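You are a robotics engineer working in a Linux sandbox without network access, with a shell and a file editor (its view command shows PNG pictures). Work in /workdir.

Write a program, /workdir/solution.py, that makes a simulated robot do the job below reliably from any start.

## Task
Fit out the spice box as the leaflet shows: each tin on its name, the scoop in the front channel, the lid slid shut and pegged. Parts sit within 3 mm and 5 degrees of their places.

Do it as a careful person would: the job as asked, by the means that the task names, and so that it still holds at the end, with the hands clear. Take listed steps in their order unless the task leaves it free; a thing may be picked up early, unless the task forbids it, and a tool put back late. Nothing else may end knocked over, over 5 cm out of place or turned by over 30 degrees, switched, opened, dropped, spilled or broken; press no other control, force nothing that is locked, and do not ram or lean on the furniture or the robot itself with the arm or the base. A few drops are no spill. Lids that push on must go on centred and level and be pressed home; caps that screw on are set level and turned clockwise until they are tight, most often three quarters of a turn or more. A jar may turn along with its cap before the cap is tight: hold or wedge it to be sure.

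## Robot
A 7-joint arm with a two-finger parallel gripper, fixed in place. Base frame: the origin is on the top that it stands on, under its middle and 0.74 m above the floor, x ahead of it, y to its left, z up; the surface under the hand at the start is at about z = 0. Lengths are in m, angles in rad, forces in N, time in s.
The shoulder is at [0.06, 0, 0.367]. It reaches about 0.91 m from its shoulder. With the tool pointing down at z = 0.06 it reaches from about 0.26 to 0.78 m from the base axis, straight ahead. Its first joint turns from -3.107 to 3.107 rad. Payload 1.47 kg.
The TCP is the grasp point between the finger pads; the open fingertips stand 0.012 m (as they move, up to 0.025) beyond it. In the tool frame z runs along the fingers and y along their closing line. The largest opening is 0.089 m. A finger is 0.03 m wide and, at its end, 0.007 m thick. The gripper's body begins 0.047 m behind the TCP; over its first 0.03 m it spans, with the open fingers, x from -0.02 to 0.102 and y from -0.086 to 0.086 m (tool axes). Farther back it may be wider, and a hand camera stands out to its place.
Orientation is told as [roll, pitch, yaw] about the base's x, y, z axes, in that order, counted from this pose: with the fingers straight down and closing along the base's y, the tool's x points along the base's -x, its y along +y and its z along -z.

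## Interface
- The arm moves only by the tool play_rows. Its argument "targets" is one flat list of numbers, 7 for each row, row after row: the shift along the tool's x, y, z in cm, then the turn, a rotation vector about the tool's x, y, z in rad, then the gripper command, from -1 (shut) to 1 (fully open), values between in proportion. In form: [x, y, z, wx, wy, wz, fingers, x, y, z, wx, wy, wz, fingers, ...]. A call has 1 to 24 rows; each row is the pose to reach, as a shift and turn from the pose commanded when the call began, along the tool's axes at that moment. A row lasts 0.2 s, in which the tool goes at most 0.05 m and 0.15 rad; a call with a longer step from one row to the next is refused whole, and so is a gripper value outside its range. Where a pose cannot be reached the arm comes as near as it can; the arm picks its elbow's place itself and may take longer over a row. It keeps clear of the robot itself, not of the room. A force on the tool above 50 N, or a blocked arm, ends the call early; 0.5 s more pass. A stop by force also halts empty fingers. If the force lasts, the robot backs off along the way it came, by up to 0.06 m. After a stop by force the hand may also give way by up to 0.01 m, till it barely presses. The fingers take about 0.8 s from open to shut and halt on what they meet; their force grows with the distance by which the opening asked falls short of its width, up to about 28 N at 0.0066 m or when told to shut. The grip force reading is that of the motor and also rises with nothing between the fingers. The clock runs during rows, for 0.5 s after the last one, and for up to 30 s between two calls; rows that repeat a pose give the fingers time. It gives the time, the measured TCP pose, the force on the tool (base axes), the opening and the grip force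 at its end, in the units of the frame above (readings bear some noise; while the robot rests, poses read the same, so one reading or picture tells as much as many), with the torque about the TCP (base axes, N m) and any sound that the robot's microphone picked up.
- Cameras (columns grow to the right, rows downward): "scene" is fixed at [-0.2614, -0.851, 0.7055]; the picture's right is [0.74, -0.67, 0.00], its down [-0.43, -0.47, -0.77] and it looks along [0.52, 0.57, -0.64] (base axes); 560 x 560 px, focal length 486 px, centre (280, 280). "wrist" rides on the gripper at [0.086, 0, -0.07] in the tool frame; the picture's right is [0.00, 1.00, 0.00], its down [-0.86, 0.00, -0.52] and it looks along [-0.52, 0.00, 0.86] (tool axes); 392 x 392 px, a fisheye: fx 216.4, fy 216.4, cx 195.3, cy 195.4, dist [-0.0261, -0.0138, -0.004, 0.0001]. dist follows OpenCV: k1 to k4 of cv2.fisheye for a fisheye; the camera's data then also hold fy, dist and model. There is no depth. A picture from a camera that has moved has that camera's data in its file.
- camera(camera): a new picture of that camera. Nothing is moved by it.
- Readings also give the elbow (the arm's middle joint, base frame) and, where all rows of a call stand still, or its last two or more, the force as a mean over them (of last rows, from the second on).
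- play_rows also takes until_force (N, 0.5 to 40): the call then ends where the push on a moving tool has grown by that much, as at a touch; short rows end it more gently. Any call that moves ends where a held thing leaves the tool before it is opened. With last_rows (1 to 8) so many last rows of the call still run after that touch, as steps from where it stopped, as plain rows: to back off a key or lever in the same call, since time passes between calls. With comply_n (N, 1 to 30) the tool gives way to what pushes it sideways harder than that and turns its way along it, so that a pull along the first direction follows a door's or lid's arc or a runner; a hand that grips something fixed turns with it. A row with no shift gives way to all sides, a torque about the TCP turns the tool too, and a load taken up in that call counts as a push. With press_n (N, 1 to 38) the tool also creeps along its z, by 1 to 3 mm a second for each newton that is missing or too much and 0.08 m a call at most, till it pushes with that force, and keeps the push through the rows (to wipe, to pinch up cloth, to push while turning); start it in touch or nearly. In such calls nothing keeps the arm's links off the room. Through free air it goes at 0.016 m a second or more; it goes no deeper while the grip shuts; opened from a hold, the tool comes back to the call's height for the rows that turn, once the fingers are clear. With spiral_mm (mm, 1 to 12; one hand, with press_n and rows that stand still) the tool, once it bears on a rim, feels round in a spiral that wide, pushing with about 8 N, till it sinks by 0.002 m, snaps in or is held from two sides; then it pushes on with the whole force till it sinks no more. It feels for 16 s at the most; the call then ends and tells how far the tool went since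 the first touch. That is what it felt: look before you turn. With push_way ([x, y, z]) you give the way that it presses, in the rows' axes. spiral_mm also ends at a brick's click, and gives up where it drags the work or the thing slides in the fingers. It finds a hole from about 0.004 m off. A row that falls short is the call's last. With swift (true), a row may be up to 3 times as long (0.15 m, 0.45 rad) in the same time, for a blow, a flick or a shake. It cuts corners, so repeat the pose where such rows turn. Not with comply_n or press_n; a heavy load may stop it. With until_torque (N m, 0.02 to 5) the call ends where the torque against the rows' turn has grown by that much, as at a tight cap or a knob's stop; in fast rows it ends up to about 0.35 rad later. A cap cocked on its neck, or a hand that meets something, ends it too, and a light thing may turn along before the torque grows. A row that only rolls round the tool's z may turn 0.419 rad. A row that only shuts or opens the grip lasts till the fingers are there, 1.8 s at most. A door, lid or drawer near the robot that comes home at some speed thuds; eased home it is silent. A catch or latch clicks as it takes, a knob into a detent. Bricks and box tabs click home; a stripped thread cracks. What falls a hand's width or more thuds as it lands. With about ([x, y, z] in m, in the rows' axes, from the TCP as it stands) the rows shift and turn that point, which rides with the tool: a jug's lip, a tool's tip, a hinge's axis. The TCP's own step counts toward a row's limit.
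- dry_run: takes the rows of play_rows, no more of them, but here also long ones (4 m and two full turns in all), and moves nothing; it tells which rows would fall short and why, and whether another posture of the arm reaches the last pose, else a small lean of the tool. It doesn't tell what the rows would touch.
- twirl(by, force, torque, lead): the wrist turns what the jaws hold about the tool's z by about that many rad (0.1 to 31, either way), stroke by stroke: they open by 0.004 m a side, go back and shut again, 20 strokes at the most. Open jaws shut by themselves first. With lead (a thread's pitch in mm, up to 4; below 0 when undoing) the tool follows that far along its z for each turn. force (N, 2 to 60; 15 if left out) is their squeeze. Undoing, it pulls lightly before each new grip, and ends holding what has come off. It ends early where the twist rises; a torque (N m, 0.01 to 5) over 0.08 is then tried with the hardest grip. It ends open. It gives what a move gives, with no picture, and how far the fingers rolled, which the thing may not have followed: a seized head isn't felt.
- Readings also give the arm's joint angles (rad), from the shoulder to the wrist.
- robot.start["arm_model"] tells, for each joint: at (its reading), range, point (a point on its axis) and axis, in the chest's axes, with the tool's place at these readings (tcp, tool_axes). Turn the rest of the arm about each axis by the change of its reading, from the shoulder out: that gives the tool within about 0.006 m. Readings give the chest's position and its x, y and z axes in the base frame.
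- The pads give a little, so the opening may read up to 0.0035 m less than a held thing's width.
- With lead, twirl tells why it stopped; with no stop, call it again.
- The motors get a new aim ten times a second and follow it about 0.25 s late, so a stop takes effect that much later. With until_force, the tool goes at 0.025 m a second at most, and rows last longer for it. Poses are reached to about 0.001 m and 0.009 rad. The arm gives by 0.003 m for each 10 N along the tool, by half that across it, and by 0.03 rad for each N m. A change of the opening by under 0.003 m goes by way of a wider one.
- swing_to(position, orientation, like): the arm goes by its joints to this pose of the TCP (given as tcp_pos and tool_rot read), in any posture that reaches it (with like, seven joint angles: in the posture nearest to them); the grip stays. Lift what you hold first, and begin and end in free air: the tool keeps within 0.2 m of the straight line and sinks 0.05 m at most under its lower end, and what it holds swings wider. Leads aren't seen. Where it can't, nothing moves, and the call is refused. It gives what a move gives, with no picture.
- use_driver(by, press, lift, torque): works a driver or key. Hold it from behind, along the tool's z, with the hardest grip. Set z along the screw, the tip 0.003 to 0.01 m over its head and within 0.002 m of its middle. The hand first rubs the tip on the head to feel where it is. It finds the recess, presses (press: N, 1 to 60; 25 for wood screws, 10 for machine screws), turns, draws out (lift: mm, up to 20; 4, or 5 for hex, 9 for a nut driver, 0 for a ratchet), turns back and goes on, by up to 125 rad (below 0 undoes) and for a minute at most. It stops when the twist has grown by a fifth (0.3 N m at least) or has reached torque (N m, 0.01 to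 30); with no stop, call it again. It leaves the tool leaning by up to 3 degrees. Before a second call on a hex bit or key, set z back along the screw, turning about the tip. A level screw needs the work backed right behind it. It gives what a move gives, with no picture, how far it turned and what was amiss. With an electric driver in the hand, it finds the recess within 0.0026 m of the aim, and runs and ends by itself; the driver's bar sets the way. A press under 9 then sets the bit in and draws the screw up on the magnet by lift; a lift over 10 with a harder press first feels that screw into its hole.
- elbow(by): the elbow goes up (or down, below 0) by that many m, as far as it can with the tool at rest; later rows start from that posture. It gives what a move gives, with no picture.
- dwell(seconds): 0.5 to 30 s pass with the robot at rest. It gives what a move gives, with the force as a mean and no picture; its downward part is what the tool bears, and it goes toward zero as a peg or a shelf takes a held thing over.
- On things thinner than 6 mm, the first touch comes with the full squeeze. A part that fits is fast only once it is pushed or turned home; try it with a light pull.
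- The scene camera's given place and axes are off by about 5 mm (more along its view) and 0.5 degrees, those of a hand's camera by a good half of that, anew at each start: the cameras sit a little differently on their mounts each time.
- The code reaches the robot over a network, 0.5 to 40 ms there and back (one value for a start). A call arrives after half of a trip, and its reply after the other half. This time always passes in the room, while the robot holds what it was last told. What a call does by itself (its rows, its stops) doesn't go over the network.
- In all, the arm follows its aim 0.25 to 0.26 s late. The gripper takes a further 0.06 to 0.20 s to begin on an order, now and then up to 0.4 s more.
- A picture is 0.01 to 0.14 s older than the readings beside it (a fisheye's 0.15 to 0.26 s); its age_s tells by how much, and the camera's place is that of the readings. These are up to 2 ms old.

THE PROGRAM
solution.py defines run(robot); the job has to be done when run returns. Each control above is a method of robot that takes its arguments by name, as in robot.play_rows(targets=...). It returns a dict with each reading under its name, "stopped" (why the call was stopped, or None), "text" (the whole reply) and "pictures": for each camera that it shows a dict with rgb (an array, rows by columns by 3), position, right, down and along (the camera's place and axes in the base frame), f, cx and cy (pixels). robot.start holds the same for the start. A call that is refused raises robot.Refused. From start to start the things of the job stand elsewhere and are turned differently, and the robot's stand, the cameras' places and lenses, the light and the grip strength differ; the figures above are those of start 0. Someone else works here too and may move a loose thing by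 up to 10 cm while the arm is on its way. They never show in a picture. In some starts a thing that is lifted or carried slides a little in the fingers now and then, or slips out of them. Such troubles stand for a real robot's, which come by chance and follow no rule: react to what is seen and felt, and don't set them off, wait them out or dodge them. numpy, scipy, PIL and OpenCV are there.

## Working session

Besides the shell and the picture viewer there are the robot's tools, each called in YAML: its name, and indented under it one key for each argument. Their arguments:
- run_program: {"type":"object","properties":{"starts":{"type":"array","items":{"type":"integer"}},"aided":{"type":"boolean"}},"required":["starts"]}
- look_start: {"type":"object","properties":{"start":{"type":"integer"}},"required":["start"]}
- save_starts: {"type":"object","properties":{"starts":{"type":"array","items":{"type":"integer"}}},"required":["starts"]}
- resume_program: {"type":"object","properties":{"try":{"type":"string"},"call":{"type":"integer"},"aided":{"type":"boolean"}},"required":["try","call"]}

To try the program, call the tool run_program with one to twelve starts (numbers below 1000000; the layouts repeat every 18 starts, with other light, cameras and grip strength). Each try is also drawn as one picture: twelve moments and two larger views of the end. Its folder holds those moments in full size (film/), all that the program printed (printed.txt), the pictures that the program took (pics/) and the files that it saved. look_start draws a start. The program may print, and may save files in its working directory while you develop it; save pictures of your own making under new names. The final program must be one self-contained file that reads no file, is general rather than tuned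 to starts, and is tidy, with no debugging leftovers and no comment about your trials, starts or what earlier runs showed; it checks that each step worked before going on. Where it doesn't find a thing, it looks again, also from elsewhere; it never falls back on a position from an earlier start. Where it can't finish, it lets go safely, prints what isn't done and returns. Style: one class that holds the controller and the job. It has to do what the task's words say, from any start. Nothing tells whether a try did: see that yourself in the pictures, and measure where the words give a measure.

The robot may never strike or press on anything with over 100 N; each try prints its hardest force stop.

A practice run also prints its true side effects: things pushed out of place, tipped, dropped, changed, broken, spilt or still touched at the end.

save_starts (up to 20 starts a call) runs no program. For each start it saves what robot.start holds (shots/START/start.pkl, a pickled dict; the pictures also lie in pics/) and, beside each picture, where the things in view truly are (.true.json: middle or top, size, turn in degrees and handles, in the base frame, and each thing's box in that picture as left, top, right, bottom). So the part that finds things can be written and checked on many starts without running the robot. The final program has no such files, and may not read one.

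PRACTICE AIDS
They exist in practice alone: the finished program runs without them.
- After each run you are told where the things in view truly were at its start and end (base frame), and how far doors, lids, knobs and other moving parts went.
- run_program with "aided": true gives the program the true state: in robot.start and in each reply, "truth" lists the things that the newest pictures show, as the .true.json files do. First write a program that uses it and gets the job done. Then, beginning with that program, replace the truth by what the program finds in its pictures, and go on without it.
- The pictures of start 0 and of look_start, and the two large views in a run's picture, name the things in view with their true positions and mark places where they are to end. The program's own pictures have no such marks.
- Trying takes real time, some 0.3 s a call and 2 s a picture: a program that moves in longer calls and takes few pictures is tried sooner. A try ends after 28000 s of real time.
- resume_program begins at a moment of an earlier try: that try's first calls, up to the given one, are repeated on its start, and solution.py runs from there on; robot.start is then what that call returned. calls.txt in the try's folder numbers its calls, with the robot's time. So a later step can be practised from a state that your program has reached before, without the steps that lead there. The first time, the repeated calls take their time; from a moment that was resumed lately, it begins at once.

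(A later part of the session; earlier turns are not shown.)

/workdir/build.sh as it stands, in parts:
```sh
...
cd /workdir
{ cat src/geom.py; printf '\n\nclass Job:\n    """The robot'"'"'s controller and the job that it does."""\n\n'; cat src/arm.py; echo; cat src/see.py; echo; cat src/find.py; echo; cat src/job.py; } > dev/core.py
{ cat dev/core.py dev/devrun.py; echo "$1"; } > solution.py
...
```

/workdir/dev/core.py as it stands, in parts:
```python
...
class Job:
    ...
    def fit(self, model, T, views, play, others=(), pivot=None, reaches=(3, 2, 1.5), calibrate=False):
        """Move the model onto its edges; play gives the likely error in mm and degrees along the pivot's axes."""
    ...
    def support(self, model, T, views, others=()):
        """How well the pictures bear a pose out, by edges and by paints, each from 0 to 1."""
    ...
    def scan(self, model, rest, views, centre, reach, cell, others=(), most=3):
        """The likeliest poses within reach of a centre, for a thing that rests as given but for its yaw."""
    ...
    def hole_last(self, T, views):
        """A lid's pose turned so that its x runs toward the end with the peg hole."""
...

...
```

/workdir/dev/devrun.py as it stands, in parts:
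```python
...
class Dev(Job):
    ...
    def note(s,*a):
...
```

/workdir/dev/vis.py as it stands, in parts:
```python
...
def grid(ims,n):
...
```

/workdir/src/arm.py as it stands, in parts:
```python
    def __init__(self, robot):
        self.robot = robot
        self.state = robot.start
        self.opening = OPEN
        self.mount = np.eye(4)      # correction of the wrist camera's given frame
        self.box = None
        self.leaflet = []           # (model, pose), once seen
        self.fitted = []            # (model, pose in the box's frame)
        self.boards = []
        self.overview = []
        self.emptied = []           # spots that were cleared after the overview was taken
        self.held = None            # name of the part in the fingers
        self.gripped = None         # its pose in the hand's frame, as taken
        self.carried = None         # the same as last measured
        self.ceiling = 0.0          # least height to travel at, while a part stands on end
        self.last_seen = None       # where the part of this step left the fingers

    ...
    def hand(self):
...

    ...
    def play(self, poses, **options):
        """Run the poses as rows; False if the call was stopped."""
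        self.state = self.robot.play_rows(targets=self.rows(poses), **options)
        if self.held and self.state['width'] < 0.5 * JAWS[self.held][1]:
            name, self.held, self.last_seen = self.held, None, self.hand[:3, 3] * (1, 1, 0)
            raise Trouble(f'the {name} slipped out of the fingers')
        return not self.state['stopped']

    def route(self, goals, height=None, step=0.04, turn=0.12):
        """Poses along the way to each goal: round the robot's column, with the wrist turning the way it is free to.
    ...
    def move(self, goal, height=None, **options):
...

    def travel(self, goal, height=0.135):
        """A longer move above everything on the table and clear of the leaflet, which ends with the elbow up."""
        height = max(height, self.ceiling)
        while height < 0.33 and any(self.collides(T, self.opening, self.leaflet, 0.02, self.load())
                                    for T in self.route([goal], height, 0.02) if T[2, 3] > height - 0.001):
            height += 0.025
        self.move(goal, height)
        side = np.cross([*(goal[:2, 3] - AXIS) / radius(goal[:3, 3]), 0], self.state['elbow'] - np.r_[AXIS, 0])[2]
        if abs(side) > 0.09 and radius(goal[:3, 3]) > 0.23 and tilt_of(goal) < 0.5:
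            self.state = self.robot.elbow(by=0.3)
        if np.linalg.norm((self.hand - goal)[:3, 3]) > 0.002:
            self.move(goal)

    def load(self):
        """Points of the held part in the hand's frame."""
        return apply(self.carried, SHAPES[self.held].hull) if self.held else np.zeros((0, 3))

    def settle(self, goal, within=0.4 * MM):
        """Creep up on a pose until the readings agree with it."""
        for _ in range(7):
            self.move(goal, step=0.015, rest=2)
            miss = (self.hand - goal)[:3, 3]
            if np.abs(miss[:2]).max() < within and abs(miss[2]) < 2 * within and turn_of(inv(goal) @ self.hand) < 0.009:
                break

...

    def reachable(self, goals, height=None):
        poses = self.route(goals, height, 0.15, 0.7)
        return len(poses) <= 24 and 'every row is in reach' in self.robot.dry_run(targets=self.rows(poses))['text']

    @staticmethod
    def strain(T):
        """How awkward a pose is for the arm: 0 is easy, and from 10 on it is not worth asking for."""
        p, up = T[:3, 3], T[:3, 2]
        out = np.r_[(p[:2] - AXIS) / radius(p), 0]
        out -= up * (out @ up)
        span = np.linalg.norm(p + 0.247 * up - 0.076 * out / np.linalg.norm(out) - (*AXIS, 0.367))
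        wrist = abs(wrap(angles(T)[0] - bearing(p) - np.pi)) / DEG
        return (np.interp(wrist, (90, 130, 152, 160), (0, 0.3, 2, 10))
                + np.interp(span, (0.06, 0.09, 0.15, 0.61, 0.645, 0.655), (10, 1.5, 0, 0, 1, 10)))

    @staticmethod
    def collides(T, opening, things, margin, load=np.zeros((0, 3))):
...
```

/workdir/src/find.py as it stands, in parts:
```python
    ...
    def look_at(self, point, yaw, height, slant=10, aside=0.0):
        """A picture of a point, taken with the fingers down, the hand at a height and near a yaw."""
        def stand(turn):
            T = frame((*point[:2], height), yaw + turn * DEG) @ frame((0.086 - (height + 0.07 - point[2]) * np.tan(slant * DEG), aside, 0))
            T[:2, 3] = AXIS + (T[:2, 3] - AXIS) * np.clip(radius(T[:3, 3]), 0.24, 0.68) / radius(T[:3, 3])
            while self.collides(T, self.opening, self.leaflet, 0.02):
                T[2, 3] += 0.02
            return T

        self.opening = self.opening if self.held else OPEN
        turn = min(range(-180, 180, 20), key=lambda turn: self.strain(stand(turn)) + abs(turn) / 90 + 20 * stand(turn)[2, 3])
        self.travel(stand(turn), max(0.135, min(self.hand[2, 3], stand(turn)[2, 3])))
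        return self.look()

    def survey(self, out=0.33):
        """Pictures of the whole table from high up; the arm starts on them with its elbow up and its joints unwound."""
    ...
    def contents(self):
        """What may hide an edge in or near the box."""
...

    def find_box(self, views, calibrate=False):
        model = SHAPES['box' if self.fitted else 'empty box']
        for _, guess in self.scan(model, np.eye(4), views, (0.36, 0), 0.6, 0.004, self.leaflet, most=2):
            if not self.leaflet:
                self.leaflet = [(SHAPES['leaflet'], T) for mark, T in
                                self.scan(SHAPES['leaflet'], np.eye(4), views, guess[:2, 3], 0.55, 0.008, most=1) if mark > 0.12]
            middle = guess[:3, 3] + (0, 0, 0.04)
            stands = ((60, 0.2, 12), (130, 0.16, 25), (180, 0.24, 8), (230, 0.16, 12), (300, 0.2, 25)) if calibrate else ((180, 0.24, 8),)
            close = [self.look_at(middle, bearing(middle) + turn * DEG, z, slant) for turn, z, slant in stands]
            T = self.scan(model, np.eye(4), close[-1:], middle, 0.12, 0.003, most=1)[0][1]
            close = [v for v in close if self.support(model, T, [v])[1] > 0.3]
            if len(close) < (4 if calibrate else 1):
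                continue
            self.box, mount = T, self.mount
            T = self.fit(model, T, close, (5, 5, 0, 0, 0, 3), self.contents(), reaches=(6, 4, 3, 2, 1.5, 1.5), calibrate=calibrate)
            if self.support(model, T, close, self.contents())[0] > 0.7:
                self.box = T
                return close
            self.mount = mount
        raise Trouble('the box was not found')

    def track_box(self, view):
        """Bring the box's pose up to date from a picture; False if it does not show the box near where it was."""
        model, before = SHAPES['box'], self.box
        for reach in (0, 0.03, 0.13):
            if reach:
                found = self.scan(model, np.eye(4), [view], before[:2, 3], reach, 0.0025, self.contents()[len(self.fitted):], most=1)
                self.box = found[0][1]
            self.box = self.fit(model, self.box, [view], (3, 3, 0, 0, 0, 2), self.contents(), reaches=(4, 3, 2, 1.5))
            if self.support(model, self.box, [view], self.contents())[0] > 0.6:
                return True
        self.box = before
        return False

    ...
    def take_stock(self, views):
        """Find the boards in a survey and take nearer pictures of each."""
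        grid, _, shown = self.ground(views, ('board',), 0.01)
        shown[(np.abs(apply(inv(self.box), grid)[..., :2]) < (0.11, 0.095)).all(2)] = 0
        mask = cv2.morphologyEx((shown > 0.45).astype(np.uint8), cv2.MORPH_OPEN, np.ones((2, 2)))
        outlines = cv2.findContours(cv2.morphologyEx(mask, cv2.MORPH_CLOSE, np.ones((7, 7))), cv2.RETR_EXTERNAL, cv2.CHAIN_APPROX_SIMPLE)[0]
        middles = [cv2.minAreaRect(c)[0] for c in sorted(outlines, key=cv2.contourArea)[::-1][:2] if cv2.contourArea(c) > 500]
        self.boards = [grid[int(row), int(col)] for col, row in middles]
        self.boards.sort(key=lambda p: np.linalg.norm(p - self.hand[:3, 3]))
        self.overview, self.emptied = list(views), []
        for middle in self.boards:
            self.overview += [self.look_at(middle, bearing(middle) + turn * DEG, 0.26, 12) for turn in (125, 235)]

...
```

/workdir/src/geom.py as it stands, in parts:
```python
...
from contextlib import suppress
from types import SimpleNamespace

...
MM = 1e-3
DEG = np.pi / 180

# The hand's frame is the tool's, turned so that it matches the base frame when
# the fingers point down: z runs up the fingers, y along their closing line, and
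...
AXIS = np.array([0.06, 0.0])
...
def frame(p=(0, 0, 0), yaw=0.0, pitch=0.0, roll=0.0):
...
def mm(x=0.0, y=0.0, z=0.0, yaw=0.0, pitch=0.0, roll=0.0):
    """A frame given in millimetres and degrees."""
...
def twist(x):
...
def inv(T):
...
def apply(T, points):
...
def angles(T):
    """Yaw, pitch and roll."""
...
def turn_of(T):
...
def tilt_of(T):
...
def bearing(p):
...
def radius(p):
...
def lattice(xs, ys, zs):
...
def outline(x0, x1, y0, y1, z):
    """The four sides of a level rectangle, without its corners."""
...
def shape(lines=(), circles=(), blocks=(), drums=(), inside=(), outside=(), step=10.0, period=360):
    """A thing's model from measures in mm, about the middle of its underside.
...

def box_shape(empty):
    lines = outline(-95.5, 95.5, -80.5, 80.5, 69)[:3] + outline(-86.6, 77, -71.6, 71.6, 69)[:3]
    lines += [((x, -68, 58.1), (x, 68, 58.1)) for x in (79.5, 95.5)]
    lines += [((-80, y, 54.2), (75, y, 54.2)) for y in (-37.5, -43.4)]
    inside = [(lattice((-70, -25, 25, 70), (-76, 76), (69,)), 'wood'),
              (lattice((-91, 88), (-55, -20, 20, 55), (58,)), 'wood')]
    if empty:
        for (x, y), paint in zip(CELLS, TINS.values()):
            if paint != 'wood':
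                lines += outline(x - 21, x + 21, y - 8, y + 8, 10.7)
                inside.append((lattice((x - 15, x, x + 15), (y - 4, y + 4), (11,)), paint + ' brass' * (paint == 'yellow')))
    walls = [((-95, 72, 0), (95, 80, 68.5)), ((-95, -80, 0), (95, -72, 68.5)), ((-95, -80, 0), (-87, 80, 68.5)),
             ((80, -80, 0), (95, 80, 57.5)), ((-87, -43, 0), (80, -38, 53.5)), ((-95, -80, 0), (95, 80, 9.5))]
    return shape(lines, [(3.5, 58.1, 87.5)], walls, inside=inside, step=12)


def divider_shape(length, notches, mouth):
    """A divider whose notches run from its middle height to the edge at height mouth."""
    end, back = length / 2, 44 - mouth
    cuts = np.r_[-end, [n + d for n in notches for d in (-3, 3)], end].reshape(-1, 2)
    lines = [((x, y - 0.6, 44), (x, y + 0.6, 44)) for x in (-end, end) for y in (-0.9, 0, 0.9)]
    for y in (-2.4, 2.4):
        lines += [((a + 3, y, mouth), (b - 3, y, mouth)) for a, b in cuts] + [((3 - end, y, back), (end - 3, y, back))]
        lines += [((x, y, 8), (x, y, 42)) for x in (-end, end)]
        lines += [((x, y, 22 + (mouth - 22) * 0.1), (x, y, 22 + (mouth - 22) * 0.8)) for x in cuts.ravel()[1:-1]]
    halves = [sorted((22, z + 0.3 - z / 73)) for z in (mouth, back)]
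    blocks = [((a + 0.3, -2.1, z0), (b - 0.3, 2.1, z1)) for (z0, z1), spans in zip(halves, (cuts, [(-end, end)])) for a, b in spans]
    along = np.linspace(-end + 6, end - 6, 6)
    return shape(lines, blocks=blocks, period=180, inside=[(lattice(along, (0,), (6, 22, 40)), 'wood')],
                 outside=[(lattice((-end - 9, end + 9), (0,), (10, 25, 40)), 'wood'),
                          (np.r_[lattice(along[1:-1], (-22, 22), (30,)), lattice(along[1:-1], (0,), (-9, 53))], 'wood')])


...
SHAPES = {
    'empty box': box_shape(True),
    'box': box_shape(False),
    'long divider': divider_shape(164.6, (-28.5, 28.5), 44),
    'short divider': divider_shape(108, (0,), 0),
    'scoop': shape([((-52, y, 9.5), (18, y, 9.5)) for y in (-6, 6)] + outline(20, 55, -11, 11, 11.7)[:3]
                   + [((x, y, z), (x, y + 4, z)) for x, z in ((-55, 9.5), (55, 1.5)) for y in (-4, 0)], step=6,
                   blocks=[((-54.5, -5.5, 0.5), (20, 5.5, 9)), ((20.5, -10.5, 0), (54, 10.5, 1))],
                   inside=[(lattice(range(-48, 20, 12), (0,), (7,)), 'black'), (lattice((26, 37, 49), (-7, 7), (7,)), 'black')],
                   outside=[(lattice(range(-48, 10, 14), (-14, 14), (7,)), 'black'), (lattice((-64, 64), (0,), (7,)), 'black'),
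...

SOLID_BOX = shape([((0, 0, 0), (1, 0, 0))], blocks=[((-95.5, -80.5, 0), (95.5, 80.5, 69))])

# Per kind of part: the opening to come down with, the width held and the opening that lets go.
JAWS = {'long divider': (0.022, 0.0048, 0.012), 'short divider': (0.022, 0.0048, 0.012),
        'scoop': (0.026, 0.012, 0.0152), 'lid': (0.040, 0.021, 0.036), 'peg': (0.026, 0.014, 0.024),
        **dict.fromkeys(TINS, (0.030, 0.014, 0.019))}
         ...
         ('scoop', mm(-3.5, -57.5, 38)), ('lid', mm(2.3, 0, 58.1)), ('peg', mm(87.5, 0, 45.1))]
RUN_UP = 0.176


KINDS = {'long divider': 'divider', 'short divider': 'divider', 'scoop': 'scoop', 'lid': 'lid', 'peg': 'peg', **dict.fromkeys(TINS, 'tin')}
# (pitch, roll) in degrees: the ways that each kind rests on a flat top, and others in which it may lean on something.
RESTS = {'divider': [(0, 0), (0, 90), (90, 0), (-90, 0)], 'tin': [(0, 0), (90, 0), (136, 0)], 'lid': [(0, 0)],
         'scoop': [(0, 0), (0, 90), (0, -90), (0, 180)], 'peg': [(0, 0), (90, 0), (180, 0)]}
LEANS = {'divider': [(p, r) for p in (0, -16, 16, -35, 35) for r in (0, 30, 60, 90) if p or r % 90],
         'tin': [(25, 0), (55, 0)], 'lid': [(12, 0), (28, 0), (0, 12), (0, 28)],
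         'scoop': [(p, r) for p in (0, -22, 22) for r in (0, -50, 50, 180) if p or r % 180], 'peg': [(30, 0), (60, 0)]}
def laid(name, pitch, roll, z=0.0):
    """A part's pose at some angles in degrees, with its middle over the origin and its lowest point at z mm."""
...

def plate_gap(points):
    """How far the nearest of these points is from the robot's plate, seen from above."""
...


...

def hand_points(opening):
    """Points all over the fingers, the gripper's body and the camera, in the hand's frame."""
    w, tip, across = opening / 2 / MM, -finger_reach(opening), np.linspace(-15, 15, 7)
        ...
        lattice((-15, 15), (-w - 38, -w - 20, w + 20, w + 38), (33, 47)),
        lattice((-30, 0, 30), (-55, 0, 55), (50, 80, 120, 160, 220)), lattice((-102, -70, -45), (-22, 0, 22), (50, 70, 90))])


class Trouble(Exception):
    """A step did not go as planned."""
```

```bash
cd /workdir; cp -r src src_v1; python - <<'E'
s=open('src/geom.py').read()
def rep(a,b):
    global s
    assert a in s,a
    s=s.replace(a,b)
rep("from types import","from itertools import product\nfrom types import")
# scoop
a=s.index("    'scoop': shape("); b=s.index("                   inside=[(lattice(range(-48, 20, 12)")
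s=s[:a]+'''    'scoop': shape([((-52, y, z), (16, y, z)) for y in (-5.9, 5.9) for z in (1, 11)]
                   + outline(20, 55, -10.4, 10.4, 12)[:3] + outline(20, 55, -10.4, 10.4, 0)[:2]
                   + [((x, y, z), (x, y + 4, z)) for x, z in ((-55, 11), (-55, 1), (55, 0.8)) for y in (-4, 0)]
                   + [((55, y, 2), (55, y, 10)) for y in (-10.4, 10.4)], step=6,
                   blocks=[((-54.5, -5.6, 1.2), (20, 5.6, 10.8)), ((20.5, -10, 0.4), (54.5, 10, 1.4)),
                           ((20.5, -10, 0.4), (54.5, -9, 11.6)), ((20.5, 9, 0.4), (54.5, 10, 11.6))],
'''+s[b:]
rep("((-87, -43, 0), (80, -38, 53.5)), ((-95","((-87, -43, 0), (80, -38, 53.5)), ((-87, -72, 0), (80, -43, 37.5)),\n             ((-95")
rep("""lattice(along[1:-1], (0,), (-9, 53))], 'wood')])""","""lattice(along[1:-1], (0,), (-9, 53))], 'wood'),
                          (lattice(notches, (0,), 22 + (mouth - 22) * np.array([0.5, 0.7, 0.9])), 'wood')])""")
rep("""SOLID_BOX = shape([((0, 0, 0), (1, 0, 0))], blocks=[((-95.5, -80.5, 0), (95.5, 80.5, 69))])
""","""SOLID_BOX = slab(95.5, 80.5, 69)
TABLE = (slab(1000, 1000, -1), np.eye(4))
""")
rep("def box_shape(empty):",'''def slab(x, y, top):
    """A plain obstacle, by its half sides and the height of its top."""
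    return shape([((0, 0, 0), (1, 0, 0))], blocks=[((-x, -y, -300), (x, y, top))])


def box_shape(empty):''')
rep("RUN_UP = 0.176\n\n\n","RUN_UP = 0.19\n\n")
rep("'divider': [(0, 0), (0, 90), (90, 0), (-90, 0)]","'divider': [(0, 0), (0, 90), (0, 180)]")
rep("'tin': [(0, 0), (90, 0), (136, 0)]","'tin': [(0, 0), (90, 0), (136, 0), (180, 0)]")
rep("""for r in (0, 30, 60, 90) if p or r % 90],""","""for r in (0, 30, 60, 90) if p or r % 90] + [(-90, 0), (90, 0)],""")
rep("def plate_gap(points):",'''def pinches(name):
    """(cost, frame, width, twists) for each place where a part can be held.

    The frame lies midway between the pads, its y along their closing line. By the twists
    (degrees) that line may be off about x, for the pads to square the part as they shut.
    """
    kind = KINDS[name]
    if kind == 'divider':
        end = SHAPES[name].hull[:, 0].max() / MM
        xs = (0, 14, -14, end - 26, 26 - end, end - 12, 12 - end) if end > 60 else (16, -16, 30, -30, end - 12, 12 - end)
        return ([(abs(x) / 100, mm(x, 0, z), 0.0048, (0,)) for x in xs for z in (10, 22, 34)]
                + [(0.5 + abs(x) / 100, mm(x, y, 22, roll=90), 0.044, (0,)) for x in xs for y in (-2.4, 2.4)])
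    if kind == 'scoop':
        return [(abs(x + 11) / 20, mm(x, 0, 6, roll=roll), 0.012, (0, -16, 16, -26, 26, -32, 32, -38, 38))
                for x in (-40, -25, -11, 2) for roll in (0, 90)]
    rounds = {'tin': [(0, 19, 0.047), (0, 12, 0.047), (0.6, 41, 0.014)], 'lid': [(0, 21, 0.021)], 'peg': [(0, 24, 0.014), (0, 30, 0.014)]}
    return [(cost, mm(z=z, yaw=yaw), width, (0,)) for cost, z, width in rounds[kind] for yaw in range(0, 180, 15)]


def landings(name):
    """(cost, pose) for each way to let a part go on the table; the cost grows with the work that is left after it."""
    kind = KINDS[name]
    if kind == 'divider':
        ends = [mm(roll=lean) @ laid(name, pitch, 0) for pitch in (-90, 90) for lean in (-7, 7)]
        return [(0, laid(name, 0, 0))] + [(4, T) for T in ends] + [(10, laid(name, 0, roll)) for roll in (-90, 90, 180)]
    if kind == 'scoop':
        rolls = {0: 0, 20: 0.4, 40: 1, 90: 6, 105: 6.5, 115: 7, 180: 13}
        return [(cost + abs(pitch) / 25, laid(name, pitch, sign * roll))
                for roll, cost in rolls.items() for sign in (-1, 1) for pitch in (0, 10, 20)]
    tilts = {'tin': {0: 0, 12: 0.3, 24: 0.6, 36: 1.2, 75: 6.5, 90: 6, 105: 6.5, 136: 12}, 'lid': {0: 0},
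             'peg': {60: 1, 75: 0.4, 90: 0, 105: 0.4, 120: 1}}[kind]
    return [(cost, laid(name, tilt, 0) @ mm(yaw=yaw)) for tilt, cost in tilts.items() for yaw in range(0, 360 if tilt else 1, 15)]


def grip(T, width, wide, held=None):
    """A way to take a part: the hand's pose in its frame before and after the fingers shut, and their openings."""
    return SimpleNamespace(T=T, held=T if held is None else held, width=width, wide=wide)


def plate_gap(points):''')
rep("(50, 80, 120, 160, 220)","(50, 80, 120, 160, 220, 270)")
rep("def hand_points(opening):","@cache\ndef hand_points(opening):")
rep("from itertools","from functools import cache\nfrom itertools")
open('src/geom.py','w').write(s)

s=open('src/arm.py').read()
rep("        self.boards = []\n","        self.boards = []            # (model, pose)\n")
rep("""        self.held = None            # name of the part in the fingers
""","""        self.parked = []            # spots where a part was laid down or lost since
        self.blocked = []           # poses of the hand at which taking a part has failed
        self.held = None            # name of the part in the fingers
        self.grasp = None           # how it was taken
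""")
rep("self.ceiling = 0.0          # least height to travel at, while a part stands on end","self.ceiling = 0.0          # height to keep above while a part stands on end")
rep("""        if self.held and self.state['width'] < 0.5 * JAWS[self.held][1]:
            name, self.held, self.last_seen = self.held, None, self.hand[:3, 3] * (1, 1, 0)
            raise Trouble(f'the {name} slipped out of the fingers')
        return not self.state['stopped']
""","""        if self.held and (self.state['width'] < 0.5 * self.grasp.width or 'left the tool' in (self.state['stopped'] or '')):
            raise Trouble(f'the {self.part_with()} slipped out of the fingers')
        return not self.state['stopped']

    def part_with(self):
        \"\"\"Note that the held part is no longer in the fingers, and where that happened; returns its name.\"\"\"
        name, self.held = self.held, None
        self.last_seen = apply(self.hand @ self.carried, SHAPES[name].middle) * (1, 1, 0)
        self.parked.append(self.last_seen)
        return name
""")
a=s.index("    def travel(self"); b=s.index("    def load(self")
s=s[:a]+'''    def clear_height(self, goal):
        """The height at which the hand and its load pass over everything on the way to a goal, the leaflet too."""
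        floor = max(self.ceiling, 0.115 if self.held == 'lid' else 0.085 if self.held else 0.1)
        points = np.vstack([hand_points(self.opening), self.load()])
        height = max(floor - (points @ T[2, :3]).min() for T in [self.hand] + self.route([goal]))
        while height < 0.33 and any(self.collides(T, self.opening, self.leaflet, 0.02, self.load())
                                    for T in self.route([goal], height, 0.02) if T[2, 3] > height - 0.001):
            height += 0.025
        return height

    def travel(self, goal):
        """A longer move above everything, which ends with the elbow up and comes down by feel."""
        height = self.clear_height(goal)
        above = frame((0, 0, max(0, height - goal[2, 3]))) @ goal
        if np.hypot(*(goal - self.hand)[:2, 3]) > 0.02 or turn_of(inv(goal) @ self.hand) > 0.2 or self.hand[2, 3] > above[2, 3]:
            self.move(above, height)
            side = np.cross([*(goal[:2, 3] - AXIS) / radius(goal[:3, 3]), 0], self.state['elbow'] - np.r_[AXIS, 0])[2]
            if abs(side) > 0.09 and radius(goal[:3, 3]) > 0.23 and tilt_of(goal) < 0.5:
                self.state = self.robot.elbow(by=0.3)
        if np.linalg.norm((self.hand - goal)[:3, 3]) > 0.002:
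            self.move(goal, step=0.015, until_force=4)

'''+s[b:]
rep("self.move(goal, step=0.015, rest=2)","self.move(goal, step=0.015, rest=2, until_force=4)")
rep("""    def reachable(self, goals, height=None):
        poses = self.route(goals, height, 0.15, 0.7)
""","""    def reachable(self, goals, opening):
        \"\"\"Whether the arm can travel to the first of some poses and go on through the others.\"\"\"
        before, self.opening = self.opening, opening
        rows = self.rows(self.route(goals[:1], self.clear_height(goals[0]), 0.15, 0.7) + goals[1:])
        self.opening = before
""")
rep("""        return len(poses) <= 24 and 'every row is in reach' in self.robot.dry_run(targets=self.rows(poses))['text']
""","""        return len(rows) <= 24 * 7 and 'every row is in reach' in self.robot.dry_run(targets=rows)['text']
""")
rep("""                + np.interp(span, (0.06, 0.09, 0.15, 0.61, 0.645, 0.655), (10, 1.5, 0, 0, 1, 10)))""",
"""                + np.interp(span, (0.06, 0.09, 0.15, 0.61, 0.645, 0.655), (10, 1.5, 0, 0, 1, 10))
                + 40 * max(0, radius(p + 0.25 * up) - max(0.6, radius(p) + 0.05)))""")
open('src/arm.py','w').write(s)

s=open('src/find.py').read()
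rep("""            while self.collides(T, self.opening, self.leaflet, 0.02):""","""            while self.collides(T, self.opening, self.leaflet, 0.02) or T[2, 3] < self.ceiling + 0.02:""")
rep("self.travel(stand(turn), max(0.135, min(self.hand[2, 3], stand(turn)[2, 3])))","self.travel(stand(turn))")
rep("""            T = self.scan(model, np.eye(4), close[-1:], middle, 0.12, 0.003, most=1)[0][1]
""","""            T = self.facing(self.scan(model, np.eye(4), close[-1:], middle, 0.12, 0.003, most=1)[0][1])
""")
rep("self.box = found[0][1]","self.box = self.facing(found[0][1])")
rep("    def track_box(self, view):",'''    def facing(self, T):
        """A pose found for the box, turned to face the way that the box did before."""
        return T if self.box is None else min(T, T @ mm(yaw=180), key=lambda pose: turn_of(inv(self.box) @ pose))

    def track_box(self, view):''')
a=s.index("        middles = [cv2.minAreaRect"); 
s=s[:a]+'''        rectangles = [cv2.minAreaRect(c) for c in sorted(outlines, key=cv2.contourArea)[::-1][:2] if cv2.contourArea(c) > 500]
        self.boards = [(slab(2 * height + 2, 2 * width + 2, 9), frame((*grid[0, 0, :2] + 0.004 * np.array([row, col]), 0), -turn * DEG))
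                       for (col, row), (width, height), turn in rectangles]
        self.overview, self.emptied, self.parked = list(views), [], []
        for middle in sorted((T[:3, 3] for _, T in self.boards), key=lambda p: np.linalg.norm(p - self.hand[:3, 3])):
            self.overview += [self.look_at(middle, bearing(middle) + turn * DEG, 0.26, 12) for turn in (125, 235)]

    def known(self):
        """All that stands in a known place and may hide a loose part."""
        return self.leaflet + [(SHAPES['box'], self.box)] + self.contents()

    def levels(self, name, point, reach):
        """The heights in mm of the flat tops that a part may rest on within reach of a point."""
        boxed = (np.abs(apply(inv(self.box), point)[:2]) < np.array([0.095, 0.08]) + reach).all()
        return [16] * (name == 'scoop') + [10, 0] + {'scoop': [38], 'lid': [58.1, 69], 'peg': [63.1]}.get(name, []) * int(boxed)

    def mark(self, name, T, views):
        """How well the pictures bear a part's pose out; 0 for a pose inside the table or the box, or that of a like part fitted already."""
        model, middle = SHAPES[name], apply(T, SHAPES[name].middle)
        inner = apply(inv(self.box), middle)
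        if (apply(T, model.hull)[:, 2].min() < -0.003
                or (name == 'peg' and (np.abs(inner[:2]) < (0.093, 0.078)).all() and inner[2] < 0.06)
                or any(other is model and np.linalg.norm(apply(pose, model.middle) - middle) < 0.012 for other, pose in self.contents())):
            return 0.0
        return np.prod(self.support(model, T, views, self.known()))

    def refine(self, name, T, views):
        """The mark and the best fit near a rough pose; the part keeps its height and its lean, but for a scoop that may be rolled."""
        model, upright = SHAPES[name], tilt_of(T) < 0.6
        pivot = frame(apply(T, model.middle), angles(T)[0] if upright else 0)
        play = (3, 3, 0, 0, 0, 3 * bool(model.period or tilt_of(T) % np.pi > 0.01))
        starts = [mm(x, yaw=yaw) for x in (0, -3, 3) for yaw in (0, -2, 2)] if 'divider' in name else [np.eye(4)]
        if name == 'lid':
            T = self.hole_last(self.fit(model, T, views, play, self.known(), pivot), views)
        fits = [(1, self.fit(model, pivot @ start @ inv(pivot) @ T, views, play, self.known(), pivot, (4, 3, 2, 1.5))) for start in starts]
        if name == 'scoop' and upright:
            fits += [(0.85, self.fit(model, pivot @ mm(roll=roll) @ inv(pivot) @ T, views, (3, 3, 2, 12, 3, 3), self.known(), pivot, (4, 3, 2, 1.5)))
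                     for roll in (0, -20, 20)]
        return max(((trust * self.mark(name, T, views), T) for trust, T in fits), key=first)

    def spot(self, name, views, point, reach, rests):
        """The best mark and pose of a part that lies in one of some ways within reach of a point."""
        found = [self.refine(name, T, views) for rest in rests
                 for _, T in self.scan(SHAPES[name], rest, views, point, reach, 0.002 if reach > 0.05 else 0.0013, self.known(), most=2)]
        self.note('spot', name, round(max(found, key=first)[0], 2), max(found, key=first)[1])
        return max(found, key=first)

    def inspect(self, name, views, point):
        """The mark and the pose of a part that may lie or lean in any way near a point; the first picture is from above."""
        model, kind, eye = SHAPES[name], KINDS[name], self.eye(views[0])
        boxed = (np.abs(apply(inv(self.box), point)[:2]) < (0.13, 0.115)).all()
        guesses = [guess for way in RESTS[kind] + LEANS[kind] for z in [7] + [35, 62] * int(boxed)
                   for guess in self.scan(model, laid(name, *way, z), views[:1], point, 0.045, (1.3 if name == 'peg' else 2.4) * MM, self.known(), most=1)]

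        def fitted(T, play, reaches):
            T = self.fit(model, T, views, play, self.known(), frame(apply(T, model.middle)), reaches)
            return self.mark(name, T, views), T

        fits = []
        for _, T in sorted(guesses, key=first, reverse=True)[:12]:
            ray = eye - apply(T, model.middle)
            fits += [fitted(frame(ray / ray[2] * rise * MM) @ T, (5, 5, 5, 10, 10, 5), (7, 5, 3, 2)) for rise in (-14, -7, 0, 7, 14, 24)]
        for size in (12, 6, 3):
            best = max(fits, key=first)[1]
            middle = frame(apply(best, model.middle), angles(best)[0])
            starts = [middle @ twist(sign * size * np.repeat([0.5 * MM, DEG], 3) * np.eye(6)[k]) @ inv(middle) @ best for k in range(6) for sign in (-1, 1)]
            starts += [best @ mm(z=44, roll=180)] * (kind == 'divider') + [best @ mm(z=12, roll=180)] * (kind == 'scoop')
            fits += [fitted(T, (3, 3, 3, 6, 6, 3), (4, 3, 2, 1.5)) for T in starts]
        mark, best = max(fits, key=first)
        middle = apply(best, model.middle)
        if not model.period:
            best = frame(best[:3, 3], np.arctan2(best[1, 2], best[0, 2]), tilt_of(best))
        fits = [(0.88 * mark, self.hole_last(best, views) if name == 'lid' else best)]
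        for way, z, turn in product(RESTS[kind], self.levels(name, middle, 0.02), (0, 180)[:1 + (kind == 'divider')]):
            rest = laid(name, *way, z)
            change = best @ mm(yaw=turn) @ inv(rest)
            flipped = kind == 'divider' and way == (0, 0) and tilt_of(change) > 2.9
            if (tilt_of(change) < 0.25 or flipped) and abs(apply(rest, model.middle)[2] - middle[2]) < 0.007:
                fits.append(self.refine(name, frame((*middle[:2], 0), angles(change)[0]) @ rest, views))
        mark, best = max(fits, key=first)
        self.note('inspect', name, round(mark, 2), best)
        return mark, best

    def guesses(self, name, views, centres, reach, ways, most, emptied=()):
        """Rough poses of a part in wide pictures, the likeliest first, each in a place of its own."""
        model, out = SHAPES[name], []
        found = [guess for centre in centres for way in ways for z in self.levels(name, centre, reach) if z in (10, 58.1, 63.1)
                 for guess in self.scan(model, laid(name, *way, z), views, centre, reach, 0.003 if reach < 0.5 else 0.004, self.known())]
        seen = list(emptied) + [apply(pose, model.middle) for other, pose in self.contents() if other is model]
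        for mark, T in sorted(found, key=first, reverse=True):
            middle = apply(T, model.middle)
            if len(out) < most and all(np.linalg.norm((middle - p)[:2]) > 0.025 for p in seen):
                self.note('guess', name, round(mark, 2), T)
                seen.append(middle)
                out.append(T)
        return out

    def leads(self, name):
        """Places to look for a part, and whether it may have fallen there: where it was last, then all over the table."""
        ways = RESTS[KINDS[name]]
        if self.last_seen is not None:
            point, self.last_seen = self.last_seen, None
            wide = self.look_at(point, angles(self.hand)[0], 0.24, 5)
            self.track_box(wide)
            yield from ((T, True) for T in self.guesses(name, [wide], [point], 0.17, ways, 2) + [frame(point)])
        else:
            middles = [T[:3, 3] for _, T in self.boards]
            yield from ((T, False) for T in self.guesses(name, self.overview, middles, 0.3, ways[:1 + (name == 'peg')], 2, self.emptied))
        for out in (0.33, 0.4):
            views = self.survey(out)
            self.find_box(views)
            self.take_stock(views)
            yield from ((T, True) for T in self.guesses(name, self.overview, [np.array([0.25, 0, 0])], 0.66, ways, 4))

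    def find(self, name):
        """A loose part's pose and the close pictures that show it."""
        model, ways = SHAPES[name], RESTS[KINDS[name]][:1 + (name == 'peg')]
        for guess, fallen in self.leads(name):
            point, rise = apply(guess, model.middle), 0.04 * (name == 'lid')
            if not fallen:
                yaw = angles(guess)[0] if model.period else angles(self.box)[0]
                yaw = min(yaw, yaw + np.pi, key=lambda a: self.strain(frame(point, a)))
                views = [self.look_at(point, yaw, 0.15 + rise, 10, 0.04 * ('divider' in name))]
                for reach in (0.025, 0.13):
                    mark, T = self.spot(name, views, point, reach, [laid(name, *way, z) for way in ways for z in self.levels(name, point, 0)])
                    if mark > 0.45:
                        return T, views
                point = apply(T, model.middle) if mark > 0.25 else point
            rise += max(0, point[2] - 0.04)
            views = [self.look_at(point, bearing(point) + turn * DEG, z + rise, slant) for turn, z, slant in ((180, 0.17, 3), (110, 0.14, 27), (250, 0.14, 27))]
            mark, T = self.inspect(name, views, point)
            if mark > 0.36:
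                return T, views
        raise Trouble(f'the {name} was not found')
'''
open('src/find.py','w').write(s)
s=open('src/geom.py').read()
rep("from types import","from operator import itemgetter\nfrom types import")
rep("DEG = np.pi / 180\n","DEG = np.pi / 180\nfirst = itemgetter(0)\n")
open('src/geom.py','w').write(s)
E
grep -n "surroundings\|\.rests(" src/*.py
```

```text
src/find.py:58:    def surroundings(self):
src/job.py:92:        now = self.spot(name, [view, self.look()], pose[:2, 3], 0.008, [rest] + [r for r in self.rests(name) if abs(tilt_of(r) - tilt_of(rest)) < 0.6])
src/job.py:178:        low = min(self.rests(name), key=lambda r: abs(tilt_of(r) - tilt_of(now)) + r[2, 3])[2, 3]
```

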